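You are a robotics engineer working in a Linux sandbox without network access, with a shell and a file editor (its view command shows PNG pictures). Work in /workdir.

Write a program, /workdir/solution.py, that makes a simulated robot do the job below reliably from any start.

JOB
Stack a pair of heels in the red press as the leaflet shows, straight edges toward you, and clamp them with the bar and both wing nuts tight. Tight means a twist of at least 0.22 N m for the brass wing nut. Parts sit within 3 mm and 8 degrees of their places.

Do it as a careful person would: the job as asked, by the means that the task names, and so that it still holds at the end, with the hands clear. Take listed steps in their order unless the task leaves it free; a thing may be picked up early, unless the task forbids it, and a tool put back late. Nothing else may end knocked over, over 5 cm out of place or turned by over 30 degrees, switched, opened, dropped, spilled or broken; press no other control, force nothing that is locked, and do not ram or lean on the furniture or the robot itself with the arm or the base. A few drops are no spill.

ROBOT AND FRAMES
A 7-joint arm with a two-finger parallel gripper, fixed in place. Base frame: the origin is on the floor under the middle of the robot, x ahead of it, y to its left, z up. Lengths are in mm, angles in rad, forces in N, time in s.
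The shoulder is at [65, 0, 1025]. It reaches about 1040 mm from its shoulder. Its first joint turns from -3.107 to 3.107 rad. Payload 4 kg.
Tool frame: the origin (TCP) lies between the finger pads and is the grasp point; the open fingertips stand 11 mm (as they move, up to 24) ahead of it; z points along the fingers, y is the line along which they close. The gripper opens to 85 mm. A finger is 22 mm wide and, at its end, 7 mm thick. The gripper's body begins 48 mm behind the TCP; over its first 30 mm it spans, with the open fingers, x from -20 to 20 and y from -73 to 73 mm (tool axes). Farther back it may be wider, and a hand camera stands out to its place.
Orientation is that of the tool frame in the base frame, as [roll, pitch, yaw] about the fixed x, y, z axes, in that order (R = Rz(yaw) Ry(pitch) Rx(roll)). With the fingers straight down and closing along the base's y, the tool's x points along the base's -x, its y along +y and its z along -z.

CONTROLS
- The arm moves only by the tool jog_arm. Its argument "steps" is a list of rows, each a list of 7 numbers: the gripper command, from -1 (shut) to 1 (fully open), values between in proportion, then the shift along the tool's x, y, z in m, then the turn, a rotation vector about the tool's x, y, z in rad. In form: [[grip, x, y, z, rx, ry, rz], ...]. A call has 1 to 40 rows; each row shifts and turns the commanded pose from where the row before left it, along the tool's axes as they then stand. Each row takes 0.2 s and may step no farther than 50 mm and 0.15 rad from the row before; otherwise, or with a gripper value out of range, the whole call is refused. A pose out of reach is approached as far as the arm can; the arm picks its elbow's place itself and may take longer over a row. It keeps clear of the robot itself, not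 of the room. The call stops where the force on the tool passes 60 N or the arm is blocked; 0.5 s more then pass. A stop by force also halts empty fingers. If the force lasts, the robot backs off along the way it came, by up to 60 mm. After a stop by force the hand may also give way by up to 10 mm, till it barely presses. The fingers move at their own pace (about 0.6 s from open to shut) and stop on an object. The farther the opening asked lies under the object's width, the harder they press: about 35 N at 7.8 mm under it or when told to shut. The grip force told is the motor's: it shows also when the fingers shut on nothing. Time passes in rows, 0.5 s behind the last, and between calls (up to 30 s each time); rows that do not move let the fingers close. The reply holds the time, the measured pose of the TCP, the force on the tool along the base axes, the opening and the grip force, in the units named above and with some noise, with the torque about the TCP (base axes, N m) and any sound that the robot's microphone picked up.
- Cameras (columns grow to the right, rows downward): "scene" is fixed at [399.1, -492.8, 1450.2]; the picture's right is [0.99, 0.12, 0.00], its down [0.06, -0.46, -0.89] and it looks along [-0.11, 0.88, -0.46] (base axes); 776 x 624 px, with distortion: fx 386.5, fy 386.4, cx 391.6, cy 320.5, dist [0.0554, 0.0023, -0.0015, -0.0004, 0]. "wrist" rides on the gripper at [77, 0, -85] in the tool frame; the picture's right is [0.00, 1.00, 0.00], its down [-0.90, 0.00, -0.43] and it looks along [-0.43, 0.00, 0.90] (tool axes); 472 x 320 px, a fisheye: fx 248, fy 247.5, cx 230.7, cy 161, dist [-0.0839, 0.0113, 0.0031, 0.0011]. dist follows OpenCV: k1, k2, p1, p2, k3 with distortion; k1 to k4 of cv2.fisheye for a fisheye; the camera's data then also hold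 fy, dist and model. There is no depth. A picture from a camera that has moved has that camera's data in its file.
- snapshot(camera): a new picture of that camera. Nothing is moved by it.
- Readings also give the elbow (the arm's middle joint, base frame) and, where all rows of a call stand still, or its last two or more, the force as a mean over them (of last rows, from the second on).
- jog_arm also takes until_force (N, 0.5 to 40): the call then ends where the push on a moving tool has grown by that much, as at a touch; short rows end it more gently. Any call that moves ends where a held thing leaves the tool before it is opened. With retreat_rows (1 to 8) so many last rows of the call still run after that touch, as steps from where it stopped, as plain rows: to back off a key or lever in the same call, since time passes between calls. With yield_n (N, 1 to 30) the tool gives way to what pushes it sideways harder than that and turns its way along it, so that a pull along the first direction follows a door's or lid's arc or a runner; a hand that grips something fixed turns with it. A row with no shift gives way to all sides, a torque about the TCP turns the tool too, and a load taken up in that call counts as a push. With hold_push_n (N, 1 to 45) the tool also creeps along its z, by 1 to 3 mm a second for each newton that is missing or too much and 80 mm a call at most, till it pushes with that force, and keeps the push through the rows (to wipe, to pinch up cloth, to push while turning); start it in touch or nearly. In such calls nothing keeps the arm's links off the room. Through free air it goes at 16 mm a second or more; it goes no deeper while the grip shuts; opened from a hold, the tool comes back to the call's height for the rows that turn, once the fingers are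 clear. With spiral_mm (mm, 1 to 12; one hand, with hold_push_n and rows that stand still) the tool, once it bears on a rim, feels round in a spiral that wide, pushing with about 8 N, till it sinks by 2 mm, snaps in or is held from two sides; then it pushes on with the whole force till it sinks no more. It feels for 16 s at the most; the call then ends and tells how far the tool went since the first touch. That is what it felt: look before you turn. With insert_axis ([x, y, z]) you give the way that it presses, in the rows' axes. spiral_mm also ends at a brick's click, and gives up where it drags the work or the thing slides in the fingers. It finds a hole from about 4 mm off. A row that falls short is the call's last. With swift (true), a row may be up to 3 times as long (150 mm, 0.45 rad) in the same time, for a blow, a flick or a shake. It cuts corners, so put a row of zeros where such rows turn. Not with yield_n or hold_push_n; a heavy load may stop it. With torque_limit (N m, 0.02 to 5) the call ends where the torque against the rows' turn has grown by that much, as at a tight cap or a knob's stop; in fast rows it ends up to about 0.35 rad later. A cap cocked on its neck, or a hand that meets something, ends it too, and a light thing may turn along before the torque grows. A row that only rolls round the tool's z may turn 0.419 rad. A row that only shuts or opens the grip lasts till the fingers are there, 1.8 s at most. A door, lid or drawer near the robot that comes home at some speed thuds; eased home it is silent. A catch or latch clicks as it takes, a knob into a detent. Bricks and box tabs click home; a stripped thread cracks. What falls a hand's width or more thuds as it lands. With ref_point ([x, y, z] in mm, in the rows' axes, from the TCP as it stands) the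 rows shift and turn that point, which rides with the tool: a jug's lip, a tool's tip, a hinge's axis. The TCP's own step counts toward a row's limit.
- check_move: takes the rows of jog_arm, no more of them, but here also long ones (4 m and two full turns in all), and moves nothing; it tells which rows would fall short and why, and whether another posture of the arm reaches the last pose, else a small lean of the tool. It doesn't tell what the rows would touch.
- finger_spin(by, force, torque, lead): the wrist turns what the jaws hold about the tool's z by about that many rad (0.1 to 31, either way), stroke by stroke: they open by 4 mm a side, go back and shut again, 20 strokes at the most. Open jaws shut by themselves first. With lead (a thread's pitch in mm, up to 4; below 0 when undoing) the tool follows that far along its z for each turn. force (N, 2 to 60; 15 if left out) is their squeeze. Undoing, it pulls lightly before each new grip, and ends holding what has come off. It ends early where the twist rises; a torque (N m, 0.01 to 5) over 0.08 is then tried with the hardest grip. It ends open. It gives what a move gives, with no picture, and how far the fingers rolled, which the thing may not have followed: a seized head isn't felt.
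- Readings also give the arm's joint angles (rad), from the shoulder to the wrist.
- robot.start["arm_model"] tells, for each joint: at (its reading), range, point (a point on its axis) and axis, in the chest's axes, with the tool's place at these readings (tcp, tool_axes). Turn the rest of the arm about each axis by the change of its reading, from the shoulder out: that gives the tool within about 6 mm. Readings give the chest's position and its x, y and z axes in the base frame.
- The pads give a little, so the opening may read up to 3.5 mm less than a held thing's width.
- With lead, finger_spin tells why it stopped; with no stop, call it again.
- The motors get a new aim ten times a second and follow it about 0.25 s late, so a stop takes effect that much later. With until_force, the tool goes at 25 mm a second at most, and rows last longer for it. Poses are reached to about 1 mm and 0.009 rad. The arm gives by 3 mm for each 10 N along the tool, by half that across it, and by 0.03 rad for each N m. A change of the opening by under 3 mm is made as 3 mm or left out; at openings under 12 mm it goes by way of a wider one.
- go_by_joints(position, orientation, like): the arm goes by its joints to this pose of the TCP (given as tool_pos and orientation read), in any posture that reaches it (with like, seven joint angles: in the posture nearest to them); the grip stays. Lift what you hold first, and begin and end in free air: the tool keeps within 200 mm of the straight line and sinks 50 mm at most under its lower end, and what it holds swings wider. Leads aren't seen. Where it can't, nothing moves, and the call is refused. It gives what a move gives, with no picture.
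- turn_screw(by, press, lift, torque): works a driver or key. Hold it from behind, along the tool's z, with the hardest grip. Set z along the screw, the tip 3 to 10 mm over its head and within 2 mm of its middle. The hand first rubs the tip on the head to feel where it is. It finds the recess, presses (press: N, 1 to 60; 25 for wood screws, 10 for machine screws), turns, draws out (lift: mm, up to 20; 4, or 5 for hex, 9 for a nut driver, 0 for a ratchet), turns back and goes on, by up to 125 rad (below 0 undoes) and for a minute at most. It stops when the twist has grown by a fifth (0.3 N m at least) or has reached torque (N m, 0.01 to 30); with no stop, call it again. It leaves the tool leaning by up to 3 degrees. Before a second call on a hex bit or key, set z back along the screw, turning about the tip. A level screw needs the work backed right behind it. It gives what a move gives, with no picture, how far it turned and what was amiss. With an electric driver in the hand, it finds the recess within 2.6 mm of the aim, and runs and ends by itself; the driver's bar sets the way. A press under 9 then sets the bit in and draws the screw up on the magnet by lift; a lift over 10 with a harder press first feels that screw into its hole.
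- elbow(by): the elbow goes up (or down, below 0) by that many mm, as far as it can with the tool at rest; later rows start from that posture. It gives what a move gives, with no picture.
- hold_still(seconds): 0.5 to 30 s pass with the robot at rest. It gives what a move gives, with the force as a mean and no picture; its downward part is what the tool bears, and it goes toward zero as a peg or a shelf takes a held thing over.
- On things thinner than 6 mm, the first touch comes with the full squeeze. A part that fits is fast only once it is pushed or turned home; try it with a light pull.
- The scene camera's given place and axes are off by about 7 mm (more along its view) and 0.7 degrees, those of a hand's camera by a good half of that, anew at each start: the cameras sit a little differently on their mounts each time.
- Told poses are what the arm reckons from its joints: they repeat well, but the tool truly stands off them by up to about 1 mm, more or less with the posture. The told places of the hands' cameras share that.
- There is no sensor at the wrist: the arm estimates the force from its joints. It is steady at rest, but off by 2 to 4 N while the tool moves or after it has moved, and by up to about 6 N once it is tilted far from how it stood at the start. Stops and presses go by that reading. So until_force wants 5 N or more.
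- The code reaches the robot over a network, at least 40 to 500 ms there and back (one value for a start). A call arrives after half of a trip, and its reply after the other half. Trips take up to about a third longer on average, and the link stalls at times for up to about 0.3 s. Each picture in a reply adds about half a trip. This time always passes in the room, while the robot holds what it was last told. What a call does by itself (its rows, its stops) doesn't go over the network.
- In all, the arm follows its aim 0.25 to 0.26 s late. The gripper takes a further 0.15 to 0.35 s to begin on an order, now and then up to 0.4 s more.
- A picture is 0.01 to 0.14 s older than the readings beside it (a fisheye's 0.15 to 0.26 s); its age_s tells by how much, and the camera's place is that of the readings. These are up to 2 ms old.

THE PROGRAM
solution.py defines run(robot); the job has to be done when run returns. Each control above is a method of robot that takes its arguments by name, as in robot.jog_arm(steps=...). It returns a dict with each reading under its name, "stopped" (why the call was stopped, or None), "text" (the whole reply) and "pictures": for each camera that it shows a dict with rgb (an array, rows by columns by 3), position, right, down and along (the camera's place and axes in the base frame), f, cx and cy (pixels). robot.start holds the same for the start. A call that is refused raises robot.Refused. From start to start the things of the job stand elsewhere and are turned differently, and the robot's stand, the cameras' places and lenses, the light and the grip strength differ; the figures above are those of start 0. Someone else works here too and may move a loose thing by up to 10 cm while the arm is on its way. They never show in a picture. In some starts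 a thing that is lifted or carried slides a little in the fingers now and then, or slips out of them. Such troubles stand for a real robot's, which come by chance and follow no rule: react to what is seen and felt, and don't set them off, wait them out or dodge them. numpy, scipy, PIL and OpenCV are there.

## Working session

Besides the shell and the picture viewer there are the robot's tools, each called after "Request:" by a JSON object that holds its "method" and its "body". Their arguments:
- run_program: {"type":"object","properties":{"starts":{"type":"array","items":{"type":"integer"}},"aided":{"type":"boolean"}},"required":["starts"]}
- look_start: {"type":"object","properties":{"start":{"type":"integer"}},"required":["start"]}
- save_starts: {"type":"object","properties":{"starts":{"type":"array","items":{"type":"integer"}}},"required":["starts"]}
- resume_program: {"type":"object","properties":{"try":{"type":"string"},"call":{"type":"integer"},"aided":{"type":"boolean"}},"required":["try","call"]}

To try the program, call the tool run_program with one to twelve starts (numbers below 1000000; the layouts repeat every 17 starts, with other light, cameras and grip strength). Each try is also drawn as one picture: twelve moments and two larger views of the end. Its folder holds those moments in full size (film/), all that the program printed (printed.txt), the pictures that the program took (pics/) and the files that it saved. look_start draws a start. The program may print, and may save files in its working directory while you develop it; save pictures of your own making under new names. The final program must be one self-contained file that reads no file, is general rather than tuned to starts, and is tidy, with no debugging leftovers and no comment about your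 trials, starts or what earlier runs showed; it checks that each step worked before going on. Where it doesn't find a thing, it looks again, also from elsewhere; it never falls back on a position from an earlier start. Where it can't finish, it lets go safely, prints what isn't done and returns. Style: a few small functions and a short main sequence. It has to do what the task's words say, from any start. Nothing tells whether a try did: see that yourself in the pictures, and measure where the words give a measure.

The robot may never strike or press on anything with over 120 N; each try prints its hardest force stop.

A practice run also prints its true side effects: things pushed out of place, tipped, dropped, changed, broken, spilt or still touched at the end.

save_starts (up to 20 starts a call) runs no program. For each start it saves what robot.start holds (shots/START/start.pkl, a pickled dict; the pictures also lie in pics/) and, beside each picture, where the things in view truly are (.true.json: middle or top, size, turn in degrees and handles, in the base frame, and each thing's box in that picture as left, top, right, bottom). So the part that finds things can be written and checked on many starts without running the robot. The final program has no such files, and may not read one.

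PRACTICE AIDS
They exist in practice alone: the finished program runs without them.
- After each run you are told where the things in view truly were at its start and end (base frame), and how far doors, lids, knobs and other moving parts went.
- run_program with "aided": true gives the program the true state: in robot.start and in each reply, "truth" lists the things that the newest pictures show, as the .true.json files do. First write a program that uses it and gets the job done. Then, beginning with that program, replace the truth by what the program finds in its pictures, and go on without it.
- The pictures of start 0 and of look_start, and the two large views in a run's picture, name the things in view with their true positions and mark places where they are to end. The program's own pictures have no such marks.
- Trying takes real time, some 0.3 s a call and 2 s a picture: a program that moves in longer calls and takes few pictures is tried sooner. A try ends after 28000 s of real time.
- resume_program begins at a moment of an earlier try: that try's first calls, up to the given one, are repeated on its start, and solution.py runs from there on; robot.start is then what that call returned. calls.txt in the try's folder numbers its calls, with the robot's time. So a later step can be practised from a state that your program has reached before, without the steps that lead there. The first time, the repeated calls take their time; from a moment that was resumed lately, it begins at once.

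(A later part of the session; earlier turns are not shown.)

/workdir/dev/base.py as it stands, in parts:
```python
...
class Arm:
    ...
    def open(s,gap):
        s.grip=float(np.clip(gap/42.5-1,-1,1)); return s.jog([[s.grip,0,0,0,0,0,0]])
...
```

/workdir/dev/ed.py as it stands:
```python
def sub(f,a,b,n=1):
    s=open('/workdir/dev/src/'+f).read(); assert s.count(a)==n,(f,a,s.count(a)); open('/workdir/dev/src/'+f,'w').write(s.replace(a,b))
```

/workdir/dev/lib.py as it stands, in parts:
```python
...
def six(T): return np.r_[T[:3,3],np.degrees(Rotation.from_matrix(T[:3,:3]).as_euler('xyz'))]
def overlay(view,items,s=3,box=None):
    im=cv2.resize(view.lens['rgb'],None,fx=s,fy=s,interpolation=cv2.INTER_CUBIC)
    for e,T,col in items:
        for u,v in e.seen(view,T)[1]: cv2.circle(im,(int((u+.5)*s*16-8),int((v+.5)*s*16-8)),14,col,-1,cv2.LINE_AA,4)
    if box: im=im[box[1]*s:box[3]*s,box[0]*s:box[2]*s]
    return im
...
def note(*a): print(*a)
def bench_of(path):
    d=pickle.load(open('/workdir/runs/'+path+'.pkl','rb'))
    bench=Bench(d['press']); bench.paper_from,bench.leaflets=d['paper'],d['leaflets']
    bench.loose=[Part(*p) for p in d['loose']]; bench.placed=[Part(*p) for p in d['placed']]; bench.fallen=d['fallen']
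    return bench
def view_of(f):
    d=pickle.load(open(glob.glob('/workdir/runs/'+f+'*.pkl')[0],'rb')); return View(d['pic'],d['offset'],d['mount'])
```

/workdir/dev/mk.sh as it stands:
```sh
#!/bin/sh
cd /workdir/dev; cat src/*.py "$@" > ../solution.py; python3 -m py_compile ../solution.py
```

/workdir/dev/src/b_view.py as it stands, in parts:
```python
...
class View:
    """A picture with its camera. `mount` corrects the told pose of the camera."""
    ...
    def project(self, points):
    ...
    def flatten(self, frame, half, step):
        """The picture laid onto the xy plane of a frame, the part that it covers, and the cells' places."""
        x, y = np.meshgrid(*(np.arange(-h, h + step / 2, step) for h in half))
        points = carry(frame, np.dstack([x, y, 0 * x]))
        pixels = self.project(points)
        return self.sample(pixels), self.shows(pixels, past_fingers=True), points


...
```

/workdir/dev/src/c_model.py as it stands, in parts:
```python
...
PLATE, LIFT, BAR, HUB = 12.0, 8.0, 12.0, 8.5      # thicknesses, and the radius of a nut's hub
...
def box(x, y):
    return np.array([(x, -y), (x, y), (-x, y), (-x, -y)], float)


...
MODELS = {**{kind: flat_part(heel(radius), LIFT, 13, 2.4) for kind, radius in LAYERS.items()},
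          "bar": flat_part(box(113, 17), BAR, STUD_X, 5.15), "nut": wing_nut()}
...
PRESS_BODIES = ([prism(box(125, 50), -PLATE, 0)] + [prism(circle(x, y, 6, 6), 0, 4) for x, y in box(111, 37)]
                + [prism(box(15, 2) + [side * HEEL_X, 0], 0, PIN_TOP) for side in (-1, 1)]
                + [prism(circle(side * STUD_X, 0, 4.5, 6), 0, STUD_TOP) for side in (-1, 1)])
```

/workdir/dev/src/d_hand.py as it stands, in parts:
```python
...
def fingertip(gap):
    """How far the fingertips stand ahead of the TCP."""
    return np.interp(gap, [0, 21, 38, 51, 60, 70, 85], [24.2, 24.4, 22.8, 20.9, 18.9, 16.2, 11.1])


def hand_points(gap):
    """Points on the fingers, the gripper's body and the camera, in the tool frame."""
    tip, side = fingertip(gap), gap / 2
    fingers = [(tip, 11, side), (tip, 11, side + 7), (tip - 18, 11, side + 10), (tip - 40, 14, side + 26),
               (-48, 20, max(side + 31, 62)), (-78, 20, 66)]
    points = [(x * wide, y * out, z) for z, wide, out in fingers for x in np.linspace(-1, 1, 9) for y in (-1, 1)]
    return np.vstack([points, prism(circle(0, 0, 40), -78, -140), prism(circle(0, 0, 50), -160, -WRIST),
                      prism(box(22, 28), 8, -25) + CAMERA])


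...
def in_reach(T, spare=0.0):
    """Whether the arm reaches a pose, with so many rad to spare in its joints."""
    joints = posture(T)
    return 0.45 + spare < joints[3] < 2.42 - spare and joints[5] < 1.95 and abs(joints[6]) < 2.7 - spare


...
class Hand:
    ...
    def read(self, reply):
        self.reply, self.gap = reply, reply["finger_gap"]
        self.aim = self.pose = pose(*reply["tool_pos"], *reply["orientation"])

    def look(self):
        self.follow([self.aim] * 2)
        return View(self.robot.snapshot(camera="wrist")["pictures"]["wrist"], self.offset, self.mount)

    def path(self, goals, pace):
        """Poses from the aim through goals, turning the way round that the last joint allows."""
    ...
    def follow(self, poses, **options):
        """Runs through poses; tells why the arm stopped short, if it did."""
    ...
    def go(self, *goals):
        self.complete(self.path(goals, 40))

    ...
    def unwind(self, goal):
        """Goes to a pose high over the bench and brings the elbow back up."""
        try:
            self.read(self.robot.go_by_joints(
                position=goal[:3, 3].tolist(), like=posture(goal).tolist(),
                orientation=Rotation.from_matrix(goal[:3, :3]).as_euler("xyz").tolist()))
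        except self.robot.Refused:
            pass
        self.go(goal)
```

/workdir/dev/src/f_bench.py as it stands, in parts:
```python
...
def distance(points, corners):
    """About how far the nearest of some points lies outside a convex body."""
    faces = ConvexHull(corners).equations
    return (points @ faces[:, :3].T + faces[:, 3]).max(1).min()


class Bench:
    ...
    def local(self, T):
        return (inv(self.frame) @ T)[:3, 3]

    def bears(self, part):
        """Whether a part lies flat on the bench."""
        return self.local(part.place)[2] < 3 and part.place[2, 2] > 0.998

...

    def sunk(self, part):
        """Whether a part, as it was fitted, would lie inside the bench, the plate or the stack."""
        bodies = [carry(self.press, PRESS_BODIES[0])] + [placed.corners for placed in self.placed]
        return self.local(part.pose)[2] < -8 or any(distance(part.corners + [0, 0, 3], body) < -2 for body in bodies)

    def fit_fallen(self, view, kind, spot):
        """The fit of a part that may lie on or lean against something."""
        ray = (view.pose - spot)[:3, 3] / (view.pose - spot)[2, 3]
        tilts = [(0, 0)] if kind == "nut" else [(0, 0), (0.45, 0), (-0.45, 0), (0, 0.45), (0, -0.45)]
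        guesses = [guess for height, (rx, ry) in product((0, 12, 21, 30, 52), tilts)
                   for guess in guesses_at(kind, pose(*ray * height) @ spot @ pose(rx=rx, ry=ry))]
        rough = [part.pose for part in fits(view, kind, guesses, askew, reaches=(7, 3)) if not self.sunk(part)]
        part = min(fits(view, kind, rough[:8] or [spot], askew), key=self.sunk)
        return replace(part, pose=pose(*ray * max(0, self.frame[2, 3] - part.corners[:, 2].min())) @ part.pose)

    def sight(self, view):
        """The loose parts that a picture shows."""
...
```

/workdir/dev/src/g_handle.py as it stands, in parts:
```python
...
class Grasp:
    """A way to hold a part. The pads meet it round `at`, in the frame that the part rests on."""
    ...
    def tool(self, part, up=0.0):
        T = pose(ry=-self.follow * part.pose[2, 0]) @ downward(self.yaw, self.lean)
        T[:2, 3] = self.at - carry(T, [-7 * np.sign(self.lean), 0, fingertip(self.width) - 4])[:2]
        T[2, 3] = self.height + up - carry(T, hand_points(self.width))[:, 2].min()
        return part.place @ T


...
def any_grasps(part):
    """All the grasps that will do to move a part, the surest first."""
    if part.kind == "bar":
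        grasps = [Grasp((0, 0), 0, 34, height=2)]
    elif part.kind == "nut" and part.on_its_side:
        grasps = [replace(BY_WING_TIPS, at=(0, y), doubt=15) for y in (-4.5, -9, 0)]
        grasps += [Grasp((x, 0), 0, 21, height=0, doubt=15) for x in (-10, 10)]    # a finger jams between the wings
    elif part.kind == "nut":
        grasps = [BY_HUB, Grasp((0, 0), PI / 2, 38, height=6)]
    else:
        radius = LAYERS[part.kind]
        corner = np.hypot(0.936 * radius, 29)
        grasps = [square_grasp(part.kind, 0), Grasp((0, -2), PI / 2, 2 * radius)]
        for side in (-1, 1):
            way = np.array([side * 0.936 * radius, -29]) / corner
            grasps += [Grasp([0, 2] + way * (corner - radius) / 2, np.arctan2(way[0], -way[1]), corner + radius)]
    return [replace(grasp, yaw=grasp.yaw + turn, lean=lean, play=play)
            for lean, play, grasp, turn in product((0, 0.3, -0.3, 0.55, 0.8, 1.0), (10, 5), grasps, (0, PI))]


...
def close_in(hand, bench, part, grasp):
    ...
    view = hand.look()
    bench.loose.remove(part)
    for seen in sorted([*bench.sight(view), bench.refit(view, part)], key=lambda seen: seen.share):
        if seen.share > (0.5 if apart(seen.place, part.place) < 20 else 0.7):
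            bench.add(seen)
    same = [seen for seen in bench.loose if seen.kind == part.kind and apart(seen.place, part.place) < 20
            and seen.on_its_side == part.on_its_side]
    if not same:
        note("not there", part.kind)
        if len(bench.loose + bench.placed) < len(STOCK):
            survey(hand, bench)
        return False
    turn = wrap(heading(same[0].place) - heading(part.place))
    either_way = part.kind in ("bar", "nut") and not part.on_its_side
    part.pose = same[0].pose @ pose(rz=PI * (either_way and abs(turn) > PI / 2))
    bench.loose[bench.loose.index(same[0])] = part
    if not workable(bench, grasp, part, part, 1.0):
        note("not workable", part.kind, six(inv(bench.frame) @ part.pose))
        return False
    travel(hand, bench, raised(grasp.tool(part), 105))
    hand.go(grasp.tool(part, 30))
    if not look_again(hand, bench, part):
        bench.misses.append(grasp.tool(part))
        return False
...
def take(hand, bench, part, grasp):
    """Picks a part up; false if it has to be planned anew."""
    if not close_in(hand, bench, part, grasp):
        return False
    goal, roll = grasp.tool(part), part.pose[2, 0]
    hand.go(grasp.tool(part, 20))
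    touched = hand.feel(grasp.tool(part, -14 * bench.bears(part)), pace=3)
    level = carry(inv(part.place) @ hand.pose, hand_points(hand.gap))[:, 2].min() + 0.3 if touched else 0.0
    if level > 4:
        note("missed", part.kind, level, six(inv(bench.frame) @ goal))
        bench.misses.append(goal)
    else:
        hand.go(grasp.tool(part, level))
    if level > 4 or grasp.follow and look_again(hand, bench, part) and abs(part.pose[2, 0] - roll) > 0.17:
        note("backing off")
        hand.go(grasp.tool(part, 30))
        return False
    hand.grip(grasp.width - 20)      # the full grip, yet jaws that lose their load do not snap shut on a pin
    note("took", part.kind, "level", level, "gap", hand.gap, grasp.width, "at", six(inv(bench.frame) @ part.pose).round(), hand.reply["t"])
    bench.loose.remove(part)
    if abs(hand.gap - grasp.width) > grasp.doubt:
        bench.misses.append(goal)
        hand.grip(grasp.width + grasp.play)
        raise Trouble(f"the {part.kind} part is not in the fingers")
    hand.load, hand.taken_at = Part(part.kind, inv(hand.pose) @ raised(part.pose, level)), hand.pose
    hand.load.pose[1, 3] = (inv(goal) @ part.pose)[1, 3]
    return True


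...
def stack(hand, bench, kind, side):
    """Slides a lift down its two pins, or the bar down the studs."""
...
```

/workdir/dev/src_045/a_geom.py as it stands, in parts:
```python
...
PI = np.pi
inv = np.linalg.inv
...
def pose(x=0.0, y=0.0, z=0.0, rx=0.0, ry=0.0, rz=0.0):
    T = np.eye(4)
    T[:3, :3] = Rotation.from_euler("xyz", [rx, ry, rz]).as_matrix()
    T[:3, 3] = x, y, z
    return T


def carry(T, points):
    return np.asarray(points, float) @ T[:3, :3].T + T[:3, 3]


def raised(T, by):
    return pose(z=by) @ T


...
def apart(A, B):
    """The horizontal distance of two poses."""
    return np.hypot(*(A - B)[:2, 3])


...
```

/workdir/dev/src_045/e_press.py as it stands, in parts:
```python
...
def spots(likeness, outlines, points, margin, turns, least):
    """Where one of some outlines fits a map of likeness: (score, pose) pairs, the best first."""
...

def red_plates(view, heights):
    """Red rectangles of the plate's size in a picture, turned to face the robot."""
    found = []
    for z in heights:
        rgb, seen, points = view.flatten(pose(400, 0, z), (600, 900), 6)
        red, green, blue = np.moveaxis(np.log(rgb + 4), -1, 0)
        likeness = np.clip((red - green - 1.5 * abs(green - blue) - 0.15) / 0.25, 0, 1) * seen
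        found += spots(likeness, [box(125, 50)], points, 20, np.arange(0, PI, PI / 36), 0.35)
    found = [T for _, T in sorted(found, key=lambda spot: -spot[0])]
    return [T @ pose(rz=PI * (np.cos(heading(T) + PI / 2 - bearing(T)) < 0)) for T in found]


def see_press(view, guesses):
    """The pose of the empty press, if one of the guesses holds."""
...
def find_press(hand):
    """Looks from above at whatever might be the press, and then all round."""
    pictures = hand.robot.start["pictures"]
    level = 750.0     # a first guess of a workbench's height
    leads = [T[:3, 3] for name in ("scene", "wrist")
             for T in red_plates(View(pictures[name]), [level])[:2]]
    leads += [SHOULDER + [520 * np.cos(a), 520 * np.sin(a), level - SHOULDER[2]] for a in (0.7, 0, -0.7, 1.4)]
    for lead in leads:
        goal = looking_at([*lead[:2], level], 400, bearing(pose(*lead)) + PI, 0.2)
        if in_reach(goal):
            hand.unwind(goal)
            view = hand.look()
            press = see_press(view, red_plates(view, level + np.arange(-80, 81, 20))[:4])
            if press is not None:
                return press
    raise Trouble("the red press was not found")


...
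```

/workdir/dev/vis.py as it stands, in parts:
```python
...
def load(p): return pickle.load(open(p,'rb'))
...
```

```bash
cd /workdir/runs && cat 049_start113/log.txt | cut -c1-260; cat 049_start113/calls.txt; echo; sed -n '/KEEP trouble490/,$p' 049_start117/notes.txt | head -50 | cut -c1-160; echo; grep -n -B3 -A3 "missed bar" 049_start112/notes.txt | cut -c1-140 | head -40; cat /tmp/mc1.txt
```

```text
2 3.5 complete<go jog n20 d[440.6, -620.4, 10.8] {} [-63.2, 280.1, 1018.2] F[0.3, -0.8, 1.3] T[0.2, 0.09, 0.08] g85.2/0.0  []
1 3.5 s jog_arm

KEEP trouble490 490 919.3
nut 1 0.07 [ 95.98  -0.02  49.64  -0.    -0.   105.18] 960.4
shift nut yaw 4.71 w 38 lean 0.3 [-87.81 -74.62] [ -90. -100.] 4 25
not there nut
shift nut yaw 0 w 21 lean 0 [-89.24 -73.45] [ -90. -100.] 4 25
not there nut
shift nut yaw 4.71 w 38 lean 0.3 [-89.67 -73.84] [ -90. -100.] 4 25
not there nut
shift nut yaw 0 w 21 lean 0 [-89.46 -73.44] [ -90. -100.] 4 25
not there nut
shift nut yaw 4.71 w 38 lean 0.3 [-89.91 -73.78] [ -90. -100.] 4 25
not there nut
shift nut yaw 0 w 21 lean 0 [-89.36 -73.64] [ -90. -100.] 4 25
not there nut
shift nut yaw 4.71 w 38 lean 0.3 [-91.07 -73.71] [ -90. -100.] 4 25
not there nut
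shift nut yaw 0 w 21 lean 0 [-89.24 -73.69] [ -90. -100.] 4 25
near nut 0.17 [ -4.88  -8.53  17.01 -84.25 -43.31  -6.48]
shift nut yaw 3.14 w 21 lean 0 [-87.01 -75.46] [ -90. -100.] 4 25
not there nut
shift nut yaw 4.71 w 38 lean 0.3 [-89.75 -74.36] [ -90. -100.] 4 25
not there nut
KEEP trouble548 548 1151.4
nut 1 0.05 [ 96.    -0.04  48.87  -0.    -0.   102.67] 1197.3
shift nut yaw 3.14 w 21 lean 0 [-90.89 -73.84] [ -90. -100.] 4 25
not there nut
shift nut yaw 4.71 w 38 lean 0.3 [-89.69 -74.14] [ -90. -100.] 4 25
not there nut
shift nut yaw 3.14 w 21 lean 0 [-89.37 -73.61] [ -90. -100.] 4 25
not there nut
shift nut yaw 4.71 w 38 lean 0.3 [-88.93 -74.09] [ -90. -100.] 4 25
not there nut
shift nut yaw 3.14 w 21 lean 0 [-89.28 -73.63] [ -90. -100.] 4 25
not there nut
shift nut yaw 4.71 w 38 lean 0.3 [-89.28 -75.  ] [ -90. -100.] 4 25
not there nut
shift nut yaw 3.14 w 21 lean 0 [-89.41 -73.7 ] [ -90. -100.] 4 25
not there nut
shift nut yaw 4.71 w 38 lean 0.3 [-89.66 -73.97] [ -90. -100.] 4 25
not there nut
shift nut yaw 3.14 w 21 lean 0 [-89.27 -73.56] [ -90. -100.] 4 25
not there nut
shift nut yaw 4.71 w 38 lean 0.3 [-89.03 -74.28] [ -90. -100.] 4 25
not there nut
KEEP trouble598 598 1344.6
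nut 1 0.05 [ 95.96  -0.07  50.36  -0.    -0.   105.76] 1390.0
shift nut yaw 1.57 w 38 lean 0 [-87.98 -77.13] [ -90. -100.] 4 25
not there nut
shift nut yaw 3.14 w 21 lean 0 [-89.73 -75.01] [ -90. -100.] 4 25
not there nut

72-down black 1 [ 0.19  0.21 -0.39 -0.07  0.36  0.06] [0.9, 0.1, 1.7] 419.2
73-KEEP step8 240 421.6
74-near bar 0.95 [-0.27  0.44 -0.04  0.    0.   -0.  ]
75:missed bar 5.08 [-82.44 -82.89  25.08 180.     0.   178.43]
76-backing off
77-near bar 0.97 [-0.11 -0.06 -0.05  0.    0.   -0.02]
78:missed bar 4.96 [-64.57 -83.82  24.95 180.     0.    -1.6 ]
79-backing off
80-shift bar yaw 0 w 34 lean 0 [-73.57 -83.57] [ -60. -100.] 4 25
81-near bar 0.98 [-0.41 -0.15 -0.04  0.    0.    0.02]
82:missed bar 5.14 [-73.65 -83.33  24.87 180.     0.   178.44]
83-backing off
84-shift bar yaw 3.14 w 34 lean 0 [-73.65 -83.33] [ -60. -100.] 4 25
85-near bar 0.96 [ 0.5  -0.23 -0.09  0.    0.   -0.  ]
86:missed bar 5.29 [-73.03 -83.59  24.71 180.     0.    -1.57]
87-backing off
88-shift bar yaw 0 w 34 lean 0.3 [-73.03 -83.59] [ -60. -100.] 4 25
89-near bar 0.93 [-0.06  0.14 -0.02  0.    0.    0.01]
90:missed bar 4.56 [-74.39 -83.24  26.9  180.   -17.19 178.46]
91-backing off
92-shift bar yaw 3.14 w 34 lean 0.3 [-73.37 -83.27] [ -60. -100.] 4 25
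93-near bar 0.91 [-0.08 -0.12 -0.03  0.    0.   -0.04]
94:missed bar 4.17 [-72.44 -83.69  26.82 180.   -17.19  -1.54]
95-backing off
96-shift bar yaw 0 w 34 lean -0.3 [-73.46 -83.66] [ -60. -100.] 4 25
97-near bar 1.0 [ 0.74  0.18 -0.03  0.    0.    0.07]
98:missed bar 4.7 [-71.61 -83.34  26.78 180.    17.19 178.42]
99-backing off
100-shift bar yaw 3.14 w 34 lean -0.3 [-72.63 -83.31] [ -60. -100.] 4 25
101-near bar 0.93 [-0.59 -0.1  -0.02  0.    0.    0.04]
Counter({'sec': 1676.988026380539, 'shift': 331, 'ok': 90})
```

View /workdir/runs/049_start113/film.png

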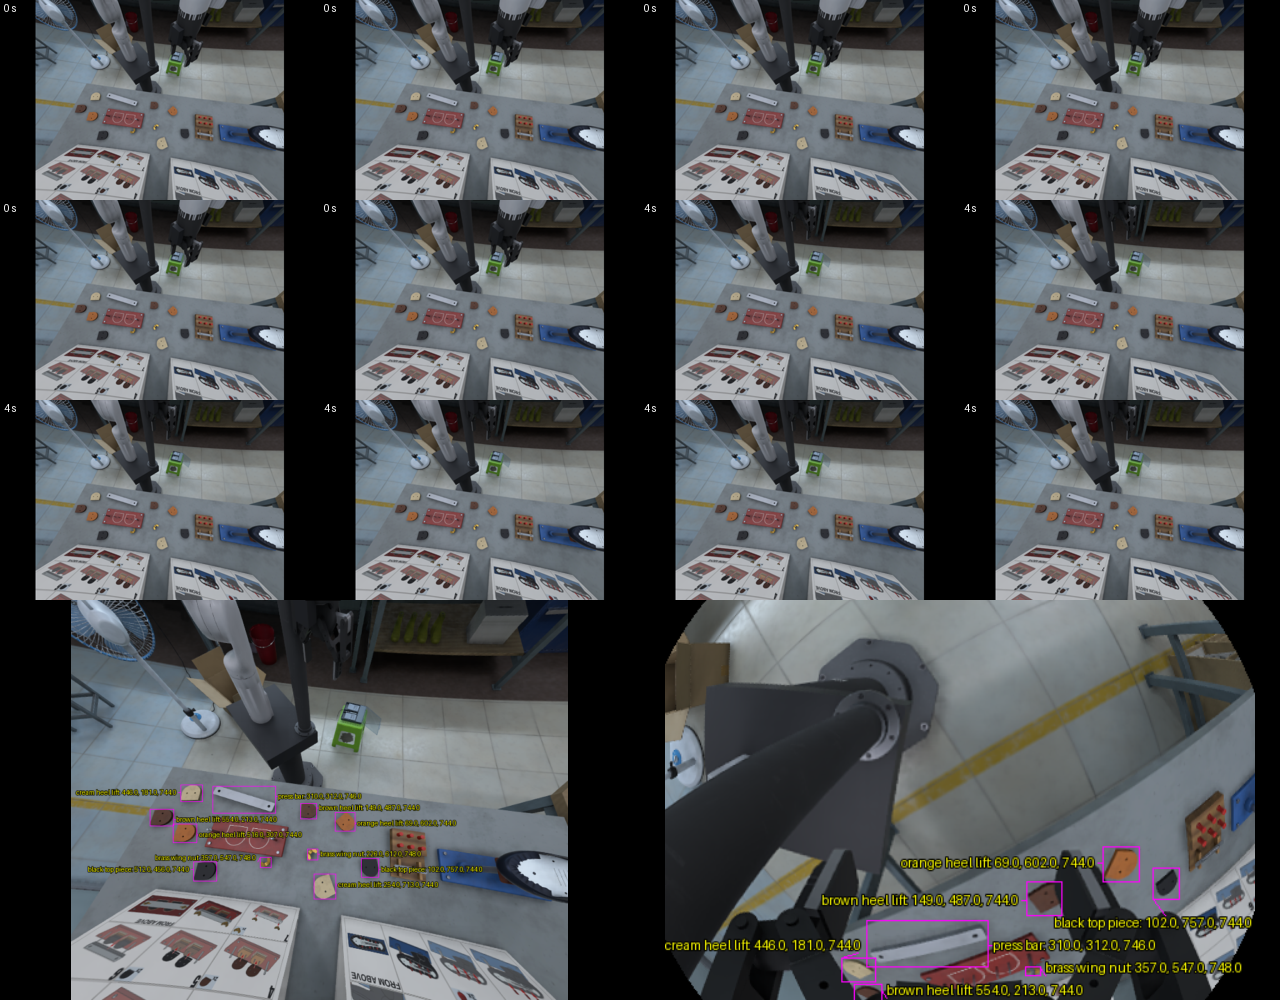

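```bash
cd /workdir/dev && cat > t36.py <<'EOF'
from lib import *
import re
P={}
for f in sorted(glob.glob('../runs/0[34][3-9]_start*/state_step0.pkl')):
    P[int(re.search(r'start(\d+)',f).group(1))%17]=pickle.load(open(f,'rb'))['press']
def scored(view,z=750):
    rgb, seen, points = view.flatten(pose(400, 0, z), (600, 900), 6)
    red, green, blue = np.moveaxis(np.log(rgb + 4), -1, 0)
    likeness = np.clip((red - green - 1.5 * abs(green - blue) - 0.15) / 0.25, 0, 1) * seen
    return spots(likeness, [box(125, 50)], points, 20, np.arange(0, PI, PI / 36), 0.2)
for s in sorted(int(os.path.basename(d)) for d in glob.glob('../shots/*')):
    st=pickle.load(open(f'../shots/{s}/start.pkl','rb')); out=[]
    for name in ('scene','wrist'):
        out.append([(round(float(sc),2),int(apart(T,P[s%17]))) if s%17 in P else 0 for sc,T in scored(View(st['pictures'][name]))[:3]])
    bad=not out[0] or out[0][0][1]>60 or out[0][0][0]<0.55
    if bad or s%9==0: print(s,'BAD' if bad else '   ',np.round(st['tool_pos']),out,[T[:2,3].round() for _,T in scored(View(st['pictures']['scene']))[:2]] if bad else '')
EOF
python3 t36.py; python3 - <<'EOF'
import glob
print(sorted(glob.glob('/workdir/runs/049_start117/v*'))[105:125])
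EOF
```

```text
0     [ -22.  459. 1040.] [[(0.86, 4), (0.26, 69), (0.26, 101)], [(0.44, 77), (0.44, 34), (0.43, 46)]] 
9     [ 434.  150. 1035.] [[(0.89, 35), (0.25, 133), (0.25, 127)], [(0.83, 7), (0.83, 11), (0.83, 3)]] 
108     [ 335.  254. 1022.] [[(0.92, 6), (0.3, 256), (0.28, 107)], [(0.86, 5), (0.24, 107), (0.24, 106)]] 
113 BAD [ -42.  450. 1009.] [[(0.46, 986), (0.46, 983), (0.46, 979)], [(0.44, 30), (0.44, 74), (0.27, 112)]] [array([-170., -390.]), array([-164., -390.])]
117     [ 196.  376. 1053.] [[(0.88, 6), (0.41, 462), (0.41, 470)], [(0.72, 4), (0.29, 73), (0.29, 99)]] 
126     [ 393.  303. 1069.] [[(0.89, 8), (0.26, 112), (0.26, 106)], [(0.88, 8), (0.25, 112), (0.25, 106)]] 
135     [ 251.  413. 1012.] [[(0.93, 2), (0.26, 100), (0.26, 94)], [(0.81, 6), (0.81, 4), (0.24, 106)]] 
138 BAD [ 249.  281. 1106.] [[(0.58, 1455), (0.58, 1458), (0.58, 1460)], [(0.86, 10), (0.25, 112), (0.25, 106)]] [array([ 874., -852.]), array([ 880., -852.])]
144     [ 439.  138. 1086.] [[(0.9, 5), (0.9, 10), (0.26, 88)], [(0.85, 3), (0.85, 3), (0.25, 100)]] 
153     [ 118.  444. 1064.] [[(0.84, 3), (0.26, 473), (0.25, 472)], [(0.87, 9), (0.25, 68), (0.25, 111)]] 
['/workdir/runs/049_start117/v106_survey.pkl', '/workdir/runs/049_start117/v107_survey.pkl', '/workdir/runs/049_start117/v108_see_nut.pkl', '/workdir/runs/049_start117/v109_close_in.pkl', '/workdir/runs/049_start117/v110_close_in.pkl', '/workdir/runs/049_start117/v111_close_in.pkl', '/workdir/runs/049_start117/v112_close_in.pkl', '/workdir/runs/049_start117/v113_close_in.pkl', '/workdir/runs/049_start117/v114_close_in.pkl', '/workdir/runs/049_start117/v115_close_in.pkl', '/workdir/runs/049_start117/v116_close_in.pkl', '/workdir/runs/049_start117/v117_close_in.pkl', '/workdir/runs/049_start117/v118_close_in.pkl', '/workdir/runs/049_start117/v119_survey.pkl',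 '/workdir/runs/049_start117/v120_survey.pkl', '/workdir/runs/049_start117/v121_survey.pkl', '/workdir/runs/049_start117/v122_survey.pkl', '/workdir/runs/049_start117/v123_see_nut.pkl', '/workdir/runs/049_start117/v124_close_in.pkl', '/workdir/runs/049_start117/v125_close_in.pkl']
```

```bash
cd /workdir/dev && cat > t37.py <<'EOF'
from lib import *
run=sys.argv[1]; b=bench_of(run+'/'+sys.argv[2]); x,y=map(float,sys.argv[3].split(',')); b.fallen={'nut'}; ims=[]
for n in sys.argv[4:]:
    v=view_of(f'{run}/v{n}'); u=v.project(carry(b.frame,[x,y,8])).astype(int)
    ps=[p for p in b.sight(v) if p.kind=='nut']
    print(n,[(round(p.share,2),six(inv(b.frame)@p.pose).round().tolist()) for p in ps])
    u=np.clip(u,35,[437,285])
    a=overlay(v,[],s=6,box=(u[0]-35,u[1]-35,u[0]+35,u[1]+35)); c=overlay(v,[(MODELS['nut'].edges,p.pose,(0,255,0)) for p in ps],s=6,box=(u[0]-35,u[1]-35,u[0]+35,u[1]+35))
    ims.append(np.vstack([a,c]))
cv2.imwrite('/tmp/a.png',np.hstack(ims)[...,::-1])
EOF
python3 t37.py 049_start117 state_trouble548 -89,-74 104 109 110 111; ls ../runs/049_start117/v*look_again* | tail -3
```

```text
104 [(np.float64(0.94), [-96.0, -75.0, 24.0, 156.0, 21.0, 146.0])]
109 [(np.float64(0.8), [-90.0, -74.0, -0.0, 0.0, 0.0, 150.0])]
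110 [(np.float64(0.9), [-91.0, -77.0, 20.0, 159.0, 1.0, 150.0])]
111 [(np.float64(0.87), [-89.0, -74.0, 1.0, -1.0, 5.0, 150.0])]
../runs/049_start117/v087_look_again.pkl
../runs/049_start117/v101_look_again.pkl
../runs/049_start117/v140_look_again.pkl
```

View /tmp/a.png

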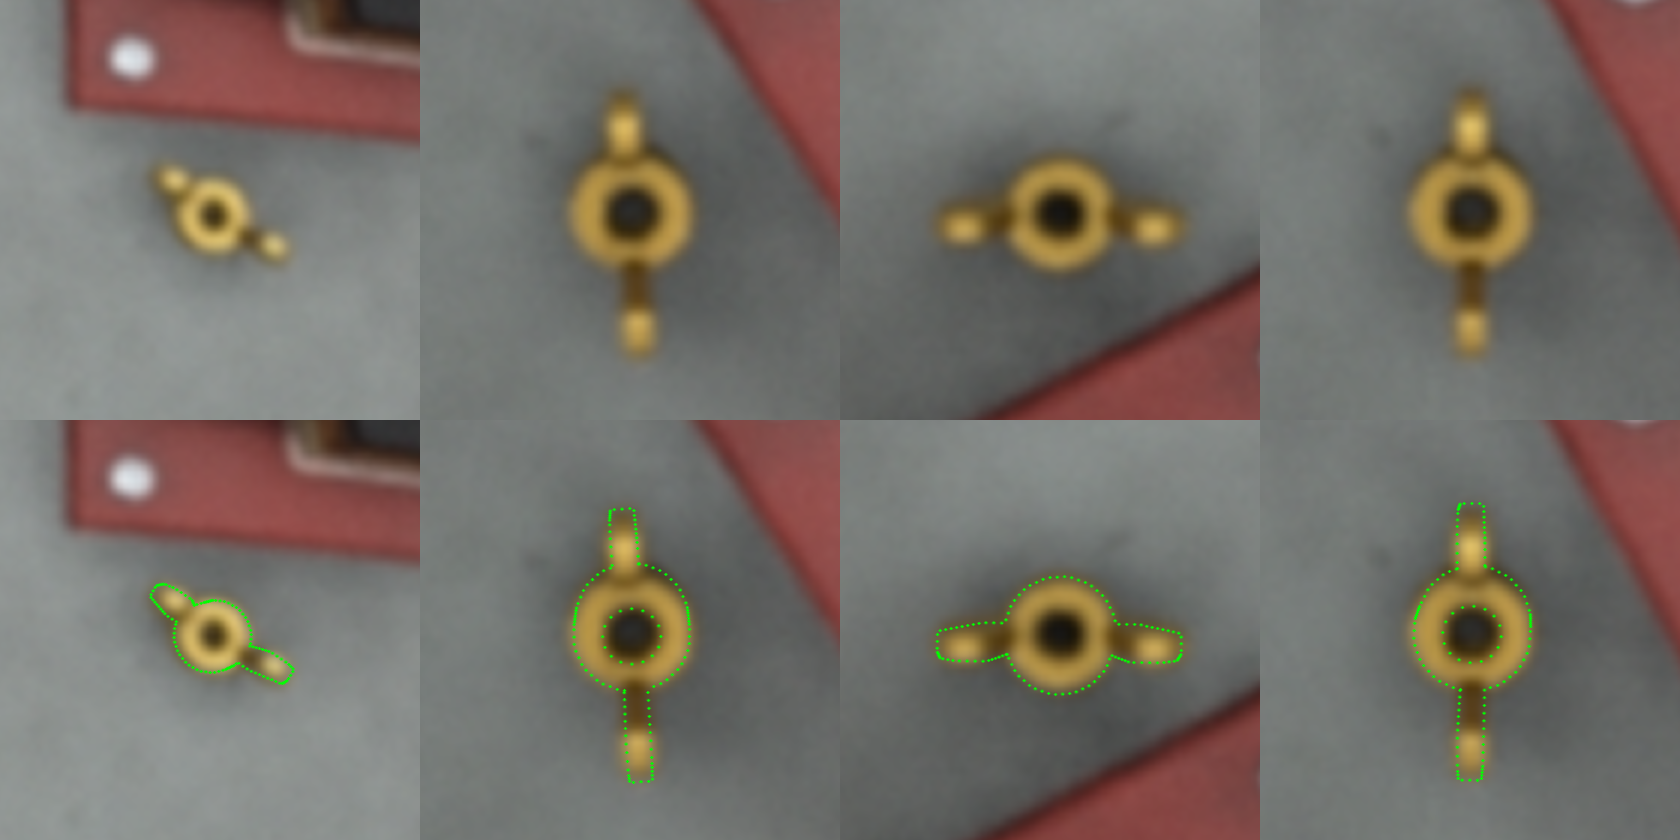

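```bash
cd /workdir/runs && sed -n '100,112p' 049_start112/notes.txt | cut -c1-140; awk '$1>=241 && $1<=300' 049_start112/log.txt | grep -v look | cut -c1-190 | head -36; cd ../dev; ls ../runs/049_start112/v05[0-9]*
```

```text
shift bar yaw 3.14 w 34 lean -0.3 [-72.63 -83.31] [ -60. -100.] 4 25
near bar 0.93 [-0.59 -0.1  -0.02  0.    0.    0.04]
took bar level -0.35 gap 34.0 34 at [-74. -83.  -1.   0.   0.  -2.] 588.0
near bar 0.8 [-0.29  0.41  0.05 -0.    0.   -0.03]
took bar level -0.09 gap 34.0 34 at [-60. -97.  -1.  -0.  -0.  -2.] 615.1
 load 0.95 0.95 [-0.54  1.21  0.08] [-0.51  1.22  0.32 -0.24 -0.02 -0.09]
 line_up off [-0.37  2.35 34.47 -0.22 -0.04  0.01] lag [-0.57 -0.98]
 load 0.95 0.95 [-0.12  1.18  0.05] [-0.07  1.19  0.27 -0.28 -0.14 -0.08]
 line_up off [ 0.27 -0.53 25.89 -0.27 -0.17  0.03] lag [-0.32 -0.79]
down bar -1 [ 0.74 -0.62 -0.72 -0.27 -0.11 -0.08] [3.0, 1.4, -3.1] 628.1
KEEP step9 346 630.5
near nut 0.8 [-0.92  0.34 -0.21  0.    2.4  -3.67]
near nut 0.78 [-0.2   0.18  0.61 -0.05  1.54 -1.87]
241 428.7 complete<go jog n32 d[120.4, -86.0, -28.5] {} [352.1, 332.9, 871.0] F[1.1, 0.3, 0.9] T[0.09, 0.33, -0.27] g44.4/0.0  []
244 432.5 complete<go jog n3 d[0.3, 0.1, 0.1] {} [352.5, 333.2, 870.4] F[1.3, 0.3, 0.4] T[0.11, 0.29, -0.2] g44.4/0.0  []
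245 433.6 complete<go jog n2 d[-0.0, 0.0, 75.0] {} [352.7, 333.1, 795.0] F[0.8, 0.6, 0.3] T[-0.07, 0.27, 0.09] g44.4/0.1  []
248 435.9 complete<go jog n1 d[0.3, 0.4, 10.0] {} [352.1, 333.6, 785.0] F[1.1, 0.6, 0.7] T[-0.02, 0.17, 0.03] g44.4/0.1  []
249 438.5 feel<take jog n12 d[0.0, 0.0, 34.0] {'until_force': 6} [353.0, 334.2, 767.7] F[2.1, -1.4, 1.2] T[0.15, 0.49, 0.01] g44.4/0.0 stopped in row 9: the force on the tool changed by as m
250 439.4 complete<go jog n1 d[-0.4, -0.0, -28.4] {} [352.9, 334.1, 796.1] F[1.5, 0.6, -0.5] T[-0.17, 0.38, -0.07] g44.4/0.0  []
251 445.8 complete<go jog n28 d[18.0, -0.0, -75.0] {} [365.2, 320.0, 871.1] F[1.6, 0.9, -0.5] T[-0.26, 0.37, -0.19] g44.4/0.0  []
254 449.5 complete<go jog n3 d[-0.0, 0.4, 0.1] {} [365.5, 319.8, 870.7] F[1.5, 0.7, -0.2] T[-0.22, 0.35, -0.18] g44.4/0.0  []
255 450.6 complete<go jog n2 d[-0.0, 0.0, 75.0] {} [365.8, 320.3, 795.8] F[1.3, -0.3, 1.5] T[0.0, 0.32, 0.03] g44.4/0.1  []
258 453.0 complete<go jog n1 d[-0.1, 0.1, 10.1] {} [364.8, 319.6, 785.9] F[0.6, -0.5, 1.4] T[0.05, 0.29, 0.14] g44.4/0.0  []
259 455.6 feel<take jog n12 d[0.0, 0.0, 34.0] {'until_force': 6} [364.9, 320.7, 767.6] F[-0.6, 0.9, 1.1] T[-0.07, 0.17, 0.04] g44.4/0.1 stopped in row 10: the force on the tool changed by as
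260 456.5 complete<go jog n1 d[0.0, -0.3, -28.4] {} [365.2, 320.3, 796.6] F[1.3, 0.9, -0.2] T[-0.14, 0.3, -0.27] g44.4/0.1  []
261 466.4 complete<go jog n28 d[9.0, -0.0, -75.0] {} [358.9, 327.6, 870.6] F[1.4, 1.4, -0.4] T[-0.2, 0.31, -0.14] g44.4/0.0  []
264 470.1 complete<go jog n3 d[-0.3, 0.4, 0.0] {} [359.1, 327.3, 870.5] F[1.4, 1.5, -0.2] T[-0.2, 0.32, -0.15] g44.4/0.0  []
265 471.2 complete<go jog n2 d[-0.0, 0.0, 75.0] {} [359.5, 327.3, 795.4] F[0.9, -0.3, -0.9] T[0.03, 0.28, 0.01] g44.4/0.0  []
268 473.5 complete<go jog n1 d[0.4, -0.2, 10.0] {} [358.3, 326.5, 785.6] F[1.9, 0.6, 0.6] T[-0.14, 0.37, 0.09] g44.4/0.0  []
269 476.0 feel<take jog n12 d[-0.0, 0.0, 34.0] {'until_force': 6} [358.9, 327.4, 767.6] F[1.3, 0.6, 0.1] T[-0.16, 0.37, -0.05] g44.4/0.3 stopped in row 9: the force on the tool changed by as
270 476.9 complete<go jog n1 d[-0.2, 0.0, -28.3] {} [358.9, 327.7, 796.6] F[1.1, 0.5, 0.3] T[-0.13, 0.21, -0.21] g44.4/0.0  []
271 487.1 complete<go jog n28 d[0.0, 0.0, -75.0] {} [358.9, 327.4, 871.5] F[1.4, 0.9, -0.9] T[-0.18, 0.31, -0.13] g44.4/0.0  []
274 491.1 complete<go jog n3 d[0.1, 0.0, 0.1] {} [359.0, 327.3, 871.1] F[1.2, 1.0, -1.0] T[-0.2, 0.28, -0.12] g44.4/0.0  []
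275 492.1 complete<go jog n2 d[0.0, 0.0, 75.0] {} [359.3, 327.1, 796.3] F[1.5, -0.1, -0.4] T[0.04, 0.38, 0.08] g44.4/0.1  []
278 494.5 complete<go jog n1 d[0.5, 0.2, 10.1] {} [359.4, 326.5, 785.6] F[1.6, 0.7, -1.0] T[-0.03, 0.38, 0.08] g44.4/0.1  []
279 497.0 feel<take jog n12 d[-0.0, 0.0, 34.0] {'until_force': 6} [358.8, 326.3, 767.5] F[0.8, 0.6, 1.3] T[-0.07, 0.2, -0.06] g44.4/0.0 stopped in row 9: the force on the tool changed by as 
280 497.9 complete<go jog n1 d[-0.2, -0.7, -28.3] {} [359.5, 327.6, 796.2] F[1.2, 0.5, -0.5] T[-0.04, 0.29, -0.11] g44.4/0.1  []
281 508.5 complete<go jog n30 d[1.7, 0.0, -77.1] {} [358.6, 328.9, 873.3] F[0.4, 0.7, 0.7] T[-0.25, 0.11, -0.07] g44.4/0.1  []
284 512.2 complete<go jog n3 d[0.3, 0.2, 0.1] {} [359.0, 328.8, 873.1] F[0.5, 0.9, 1.4] T[-0.32, 0.13, -0.06] g44.4/0.0  []
285 513.3 complete<go jog n2 d[-22.2, 0.0, 71.7] {} [358.6, 328.7, 797.6] F[0.0, 0.4, 1.0] T[-0.23, -0.02, 0.0] g44.4/0.0  []
288 515.6 complete<go jog n1 d[-2.9, 0.1, 9.6] {} [359.1, 328.8, 787.6] F[0.3, -0.2, 1.2] T[-0.2, 0.12, 0.08] g44.4/0.0  []
289 518.1 feel<take jog n12 d[-10.0, 0.0, 32.5] {'until_force': 6} [359.2, 328.7, 769.1] F[0.9, -0.9, 1.6] T[-0.05, 0.29, 0.07] g44.4/0.1 stopped in row 9: the force on the tool changed by a
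290 519.0 complete<go jog n1 d[8.3, -1.1, -27.6] {} [358.5, 327.2, 797.7] F[1.2, 0.8, 0.3] T[-0.31, 0.24, -0.05] g44.4/0.0  []
291 530.4 complete<go jog n34 d[22.8, 0.0, -71.7] {} [359.8, 326.0, 872.7] F[0.3, -0.7, -1.1] T[0.05, 0.11, -0.05] g44.4/0.0  []
294 534.7 complete<go jog n3 d[-0.0, 0.3, 0.0] {} [359.6, 326.0, 872.4] F[0.3, -0.4, -0.9] T[0.03, 0.11, -0.07] g44.4/0.2  []
295 535.9 complete<go jog n2 d[-22.2, 0.0, 71.7] {} [359.6, 325.6, 797.5] F[1.0, 0.2, -1.1] T[-0.07, 0.28, -0.09] g44.4/0.0  []
298 538.2 complete<go jog n1 d[-3.0, 0.1, 9.6] {} [359.6, 326.3, 787.4] F[1.6, 0.6, -0.3] T[-0.08, 0.35, -0.04] g44.4/0.0  []
299 540.7 feel<take jog n12 d[-10.0, 0.0, 32.5] {'until_force': 6} [359.2, 325.9, 768.6] F[1.8, 0.5, 0.4] T[-0.1, 0.42, -0.07] g44.4/0.1 stopped in row 9: the force on the tool changed by as
300 541.6 complete<go jog n1 d[8.7, -0.7, -28.0] {} [360.2, 325.6, 798.0] F[0.8, -0.2, -2.0] T[0.11, 0.35, -0.07] g44.4/0.1  []
../runs/049_start112/v050_line_up.pkl
../runs/049_start112/v051_close_in.pkl
../runs/049_start112/v052_look_again.pkl
../runs/049_start112/v053_close_in.pkl
../runs/049_start112/v054_look_again.pkl
../runs/049_start112/v055_close_in.pkl
../runs/049_start112/v056_look_again.pkl
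../runs/049_start112/v057_close_in.pkl
../runs/049_start112/v058_look_again.pkl
../runs/049_start112/v059_close_in.pkl
```

```bash
cd /workdir/dev && cat > t38.py <<'EOF'
from lib import *
import re
rows=[]
for run in sorted(glob.glob('../runs/0[34][3-9]_start*')):
    if not os.path.exists(run+'/state_step0.pkl') or not os.path.exists(run+'/log.txt'): continue
    press=pickle.load(open(run+'/state_step0.pkl','rb'))['press']; frame=raised(press,-PLATE)
    vs=[pickle.load(open(f,'rb')) for f in sorted(glob.glob(run+'/v*_look_again.pkl'))]
    for l in open(run+'/log.txt'):
        if 'feel<take' not in l: continue
        t=float(l.split()[1]); c=[v for v in vs if 0<t-v['t']<9]
        if not c: continue
        v=c[-1]; pos=[float(x) for x in re.search(r'\} \[(.*?)\]',l).group(1).split(',')]
        T=v['pose'].copy(); T[:3,3]=pos; gap=v['gap']; L=inv(frame)@T
        if L[2,2]>-0.99: continue
        tip=L[2,3]-fingertip(gap)
        best=99
        for th in np.arange(0,20,0.25):
            p=carry(L,[(x,s*(gap/2+th),fingertip(gap)) for x in np.linspace(-11,11,23) for s in(-1,1)])
            if np.any((abs(p[:,0])<125)&(abs(p[:,1])<50)): best=th; break
        if best<20: rows.append((best,round(tip,1),round(gap),run[8:],L[:2,3].round().tolist()))
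for r in sorted(rows): print(*r)
EOF
python3 t38.py
```

```text
7.75 4.9 39 049_start138 [-94.0, -77.0]
9.75 3.9 22 049_start117 [-88.0, -74.0]
10.5 4.8 44 049_start112 [-83.0, -83.0]
10.75 -0.9 26 049_start111 [-2.0, 76.0]
11.25 4.7 44 049_start112 [-74.0, -83.0]
11.5 4.7 44 049_start112 [-65.0, -84.0]
12.0 4.6 44 049_start112 [-73.0, -84.0]
12.5 -0.5 25 037_start8 [-70.0, -76.0]
13.75 -1.0 44 049_start111 [-1.0, -87.0]
14.25 -0.6 44 037_start9 [-2.0, -87.0]
14.5 -1.1 43 048_start135 [154.0, -3.0]
15.75 -0.9 69 044_start102 [-172.0, 68.0]
16.25 0.2 66 048_start161 [23.0, -99.0]
16.5 -0.2 43 049_start118 [155.0, -4.0]
17.0 -0.5 66 037_start8 [22.0, -99.0]
17.0 1.0 48 037_start4 [28.0, -65.0]
17.5 -0.9 32 044_start110 [-61.0, -82.0]
17.75 -2.2 32 048_start161 [-62.0, -82.0]
17.75 -0.7 66 044_start110 [23.0, -100.0]
18.75 3.8 46 049_start116 [-46.0, -92.0]
```

```bash
cd /workdir/dev && cat > /tmp/p.py <<'EOF'
import sys; sys.path.insert(0,'/workdir/dev')
from ed import sub
sub('d_hand.py','''    fingers = [(tip, 11, side), (tip, 11, side + 7), (tip - 18, 11, side + 10), (tip - 40, 14, side + 26),
               (-48, 20, max(side + 31, 62)), (-78, 20, 66)]
''','''    fingers = [(tip, 11, side), (tip, 11, side + 7), (tip - 7, 11, side + 12), (tip - 18, 11, side + 13),
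               (tip - 40, 14, side + 26), (-48, 20, max(side + 31, 62)), (-78, 20, 66)]
''')
sub('d_hand.py','''        """Goes to a pose high over the bench and brings the elbow back up."""''','''        """Goes to a pose high over the bench and brings the elbow back up; false if the arm cannot."""''')
sub('d_hand.py','''            pass
        self.go(goal)
''','''            return False
        self.follow(self.path([goal], 40))
        return True

''')
sub('e_press.py','''        red, green, blue = np.moveaxis(np.log(rgb + 4), -1, 0)
''','''        tones = np.log(rgb + 4)
        red, green, blue = np.moveaxis(tones - np.median((tones - tones[..., 1:2])[seen], 0), -1, 0)
''')
sub('e_press.py','''def red_plates(view, heights):
    """Red rectangles of the plate's size in a picture, turned to face the robot."""
    found = []
    for z in heights:
''','''def red_plates(views, heights):
    """Red rectangles of the plate's size in some pictures, the best first, turned to face the robot."""
    found = []
    for view, z in product(views, heights):
''')
sub('e_press.py','''    pictures = hand.robot.start["pictures"]
    level = 750.0     # a first guess of a workbench's height
    leads = [T[:3, 3] for name in ("scene", "wrist")
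             for T in red_plates(View(pictures[name]), [level])[:2]]
''','''    level = 750.0     # a first guess of a workbench's height
    leads = [T[:3, 3] for T in red_plates(map(View, hand.robot.start["pictures"].values()), [level])[:4]]
''')
sub('e_press.py','''        if in_reach(goal):
            hand.unwind(goal)
            view = hand.look()
            press = see_press(view, red_plates(view, level''','''        if in_reach(goal) and hand.unwind(goal):
            view = hand.look()
            press = see_press(view, red_plates([view], level''')
sub('f_bench.py','''    def sunk(self, part):
        """Whether a part, as it was fitted, would lie inside the bench, the plate or the stack."""
        bodies = [carry(self.press, PRESS_BODIES[0])] + [placed.corners for placed in self.placed]
        return self.local(part.pose)[2] < -8 or any(distance(part.corners + [0, 0, 3], body) < -2 for body in bodies)
''','''    def absurd(self, part):
        """Whether a part, as it was fitted, would stand on its head or lie inside the bench, plate or stack."""
        bodies = [carry(self.press, PRESS_BODIES[0])] + [placed.corners for placed in self.placed]
        return (part.pose[2, 2] < -0.7 or self.local(part.pose)[2] < -8
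                or any(distance(part.corners + [0, 0, 3], body) < -2 for body in bodies))
''')
s=open('src/f_bench.py').read().replace('self.sunk','self.absurd'); open('src/f_bench.py','w').write(s)
sub('g_handle.py','''        note("not there", part.kind)
''','''        note("not there", part.kind)
        bench.misses.append(grasp.tool(part))
''')
sub('g_handle.py','''grasps = [Grasp((0, 0), 0, 34, height=2)]''','''grasps = [Grasp((0, 0), 0, 34, height=height) for height in (2, 7)]''')
sub('g_handle.py','''-14 * bench.bears(part)), pace=3)''','''-14 * (bench.bears(part) and grasp.height < 5)), pace=3)''')
EOF
python3 /tmp/p.py && python3 t37.py 049_start117 state_trouble548 -89,-74 104 105 106 107 109 110 111 112 && cat > t36.py <<'EOF'
from lib import *
import re
P={}
for f in sorted(glob.glob('../runs/0[34][3-9]_start*/state_step0.pkl')):
    P[int(re.search(r'start(\d+)',f).group(1))%17]=pickle.load(open(f,'rb'))['press']
res=[]
for s in sorted(int(os.path.basename(d)) for d in glob.glob('../shots/*')):
    st=pickle.load(open(f'../shots/{s}/start.pkl','rb'))
    d=[int(apart(T,P[s%17])) for T in red_plates(map(View,st['pictures'].values()),[750.])[:4]]
    res.append(d[0] if d else -1)
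    if not d or d[0]>45: print(s,d)
print(len(res),sorted(res)[-10:], list(st['pictures']))
bad=0
for f in sorted(glob.glob('../runs/04[489]_start*/v001_find_press.pkl')):
    d=pickle.load(open(f,'rb')); v=View(d['pic'],d['offset'],d['mount']); p=see_press(v,red_plates([v],750+np.arange(-80,81,20))[:4])
    s=int(re.search(r'start(\d+)',f).group(1))
    print(s,None if p is None else round(apart(p,P[s%17])),end='; ')
EOF
python3 t36.py
```

```text
104 [(np.float64(0.84), [-89.0, -74.0, -0.0, 0.0, 0.0, 150.0])]
105 []
106 []
107 [(np.float64(0.78), [-87.0, -74.0, 18.0, 95.0, -59.0, 67.0])]
109 [(np.float64(0.8), [-90.0, -74.0, -0.0, 0.0, 0.0, 150.0])]
110 [(np.float64(0.76), [-89.0, -74.0, 0.0, -1.0, 0.0, 150.0])]
111 [(np.float64(0.87), [-89.0, -74.0, 1.0, -1.0, 5.0, 150.0])]
112 [(np.float64(0.79), [-89.0, -74.0, 0.0, -1.0, 1.0, 150.0])]
77 [22, 22, 23, 25, 25, 27, 28, 35, 38, 39] ['scene', 'wrist']
102 7; 103 1; 104 8; 105 7; 106 7; 107 6; 108 2; 109 2; 110 5; 111 4; 107 6; 108 2; 111 4; 124 2; 128 3; 132 5; 135 1; 138 8; 149 0; 161 1; 108 2; 111 4; 112 7; 114 9; 115 2; 116 6; 117 6; 118 4; 138 8; 
```

```bash
cd /workdir/dev && ./mk.sh dbg.py && cp -r src src_050 && (nohup sh -c "python3 t35.py 0 1 > /tmp/mc0.txt 2>&1; python3 t28.py 1 20 > /tmp/mc28.txt 2>&1; python3 t35.py 2 3 > /tmp/mc2.txt 2>&1" >/dev/null 2>&1 &) ; echo started
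```

```text
started
```

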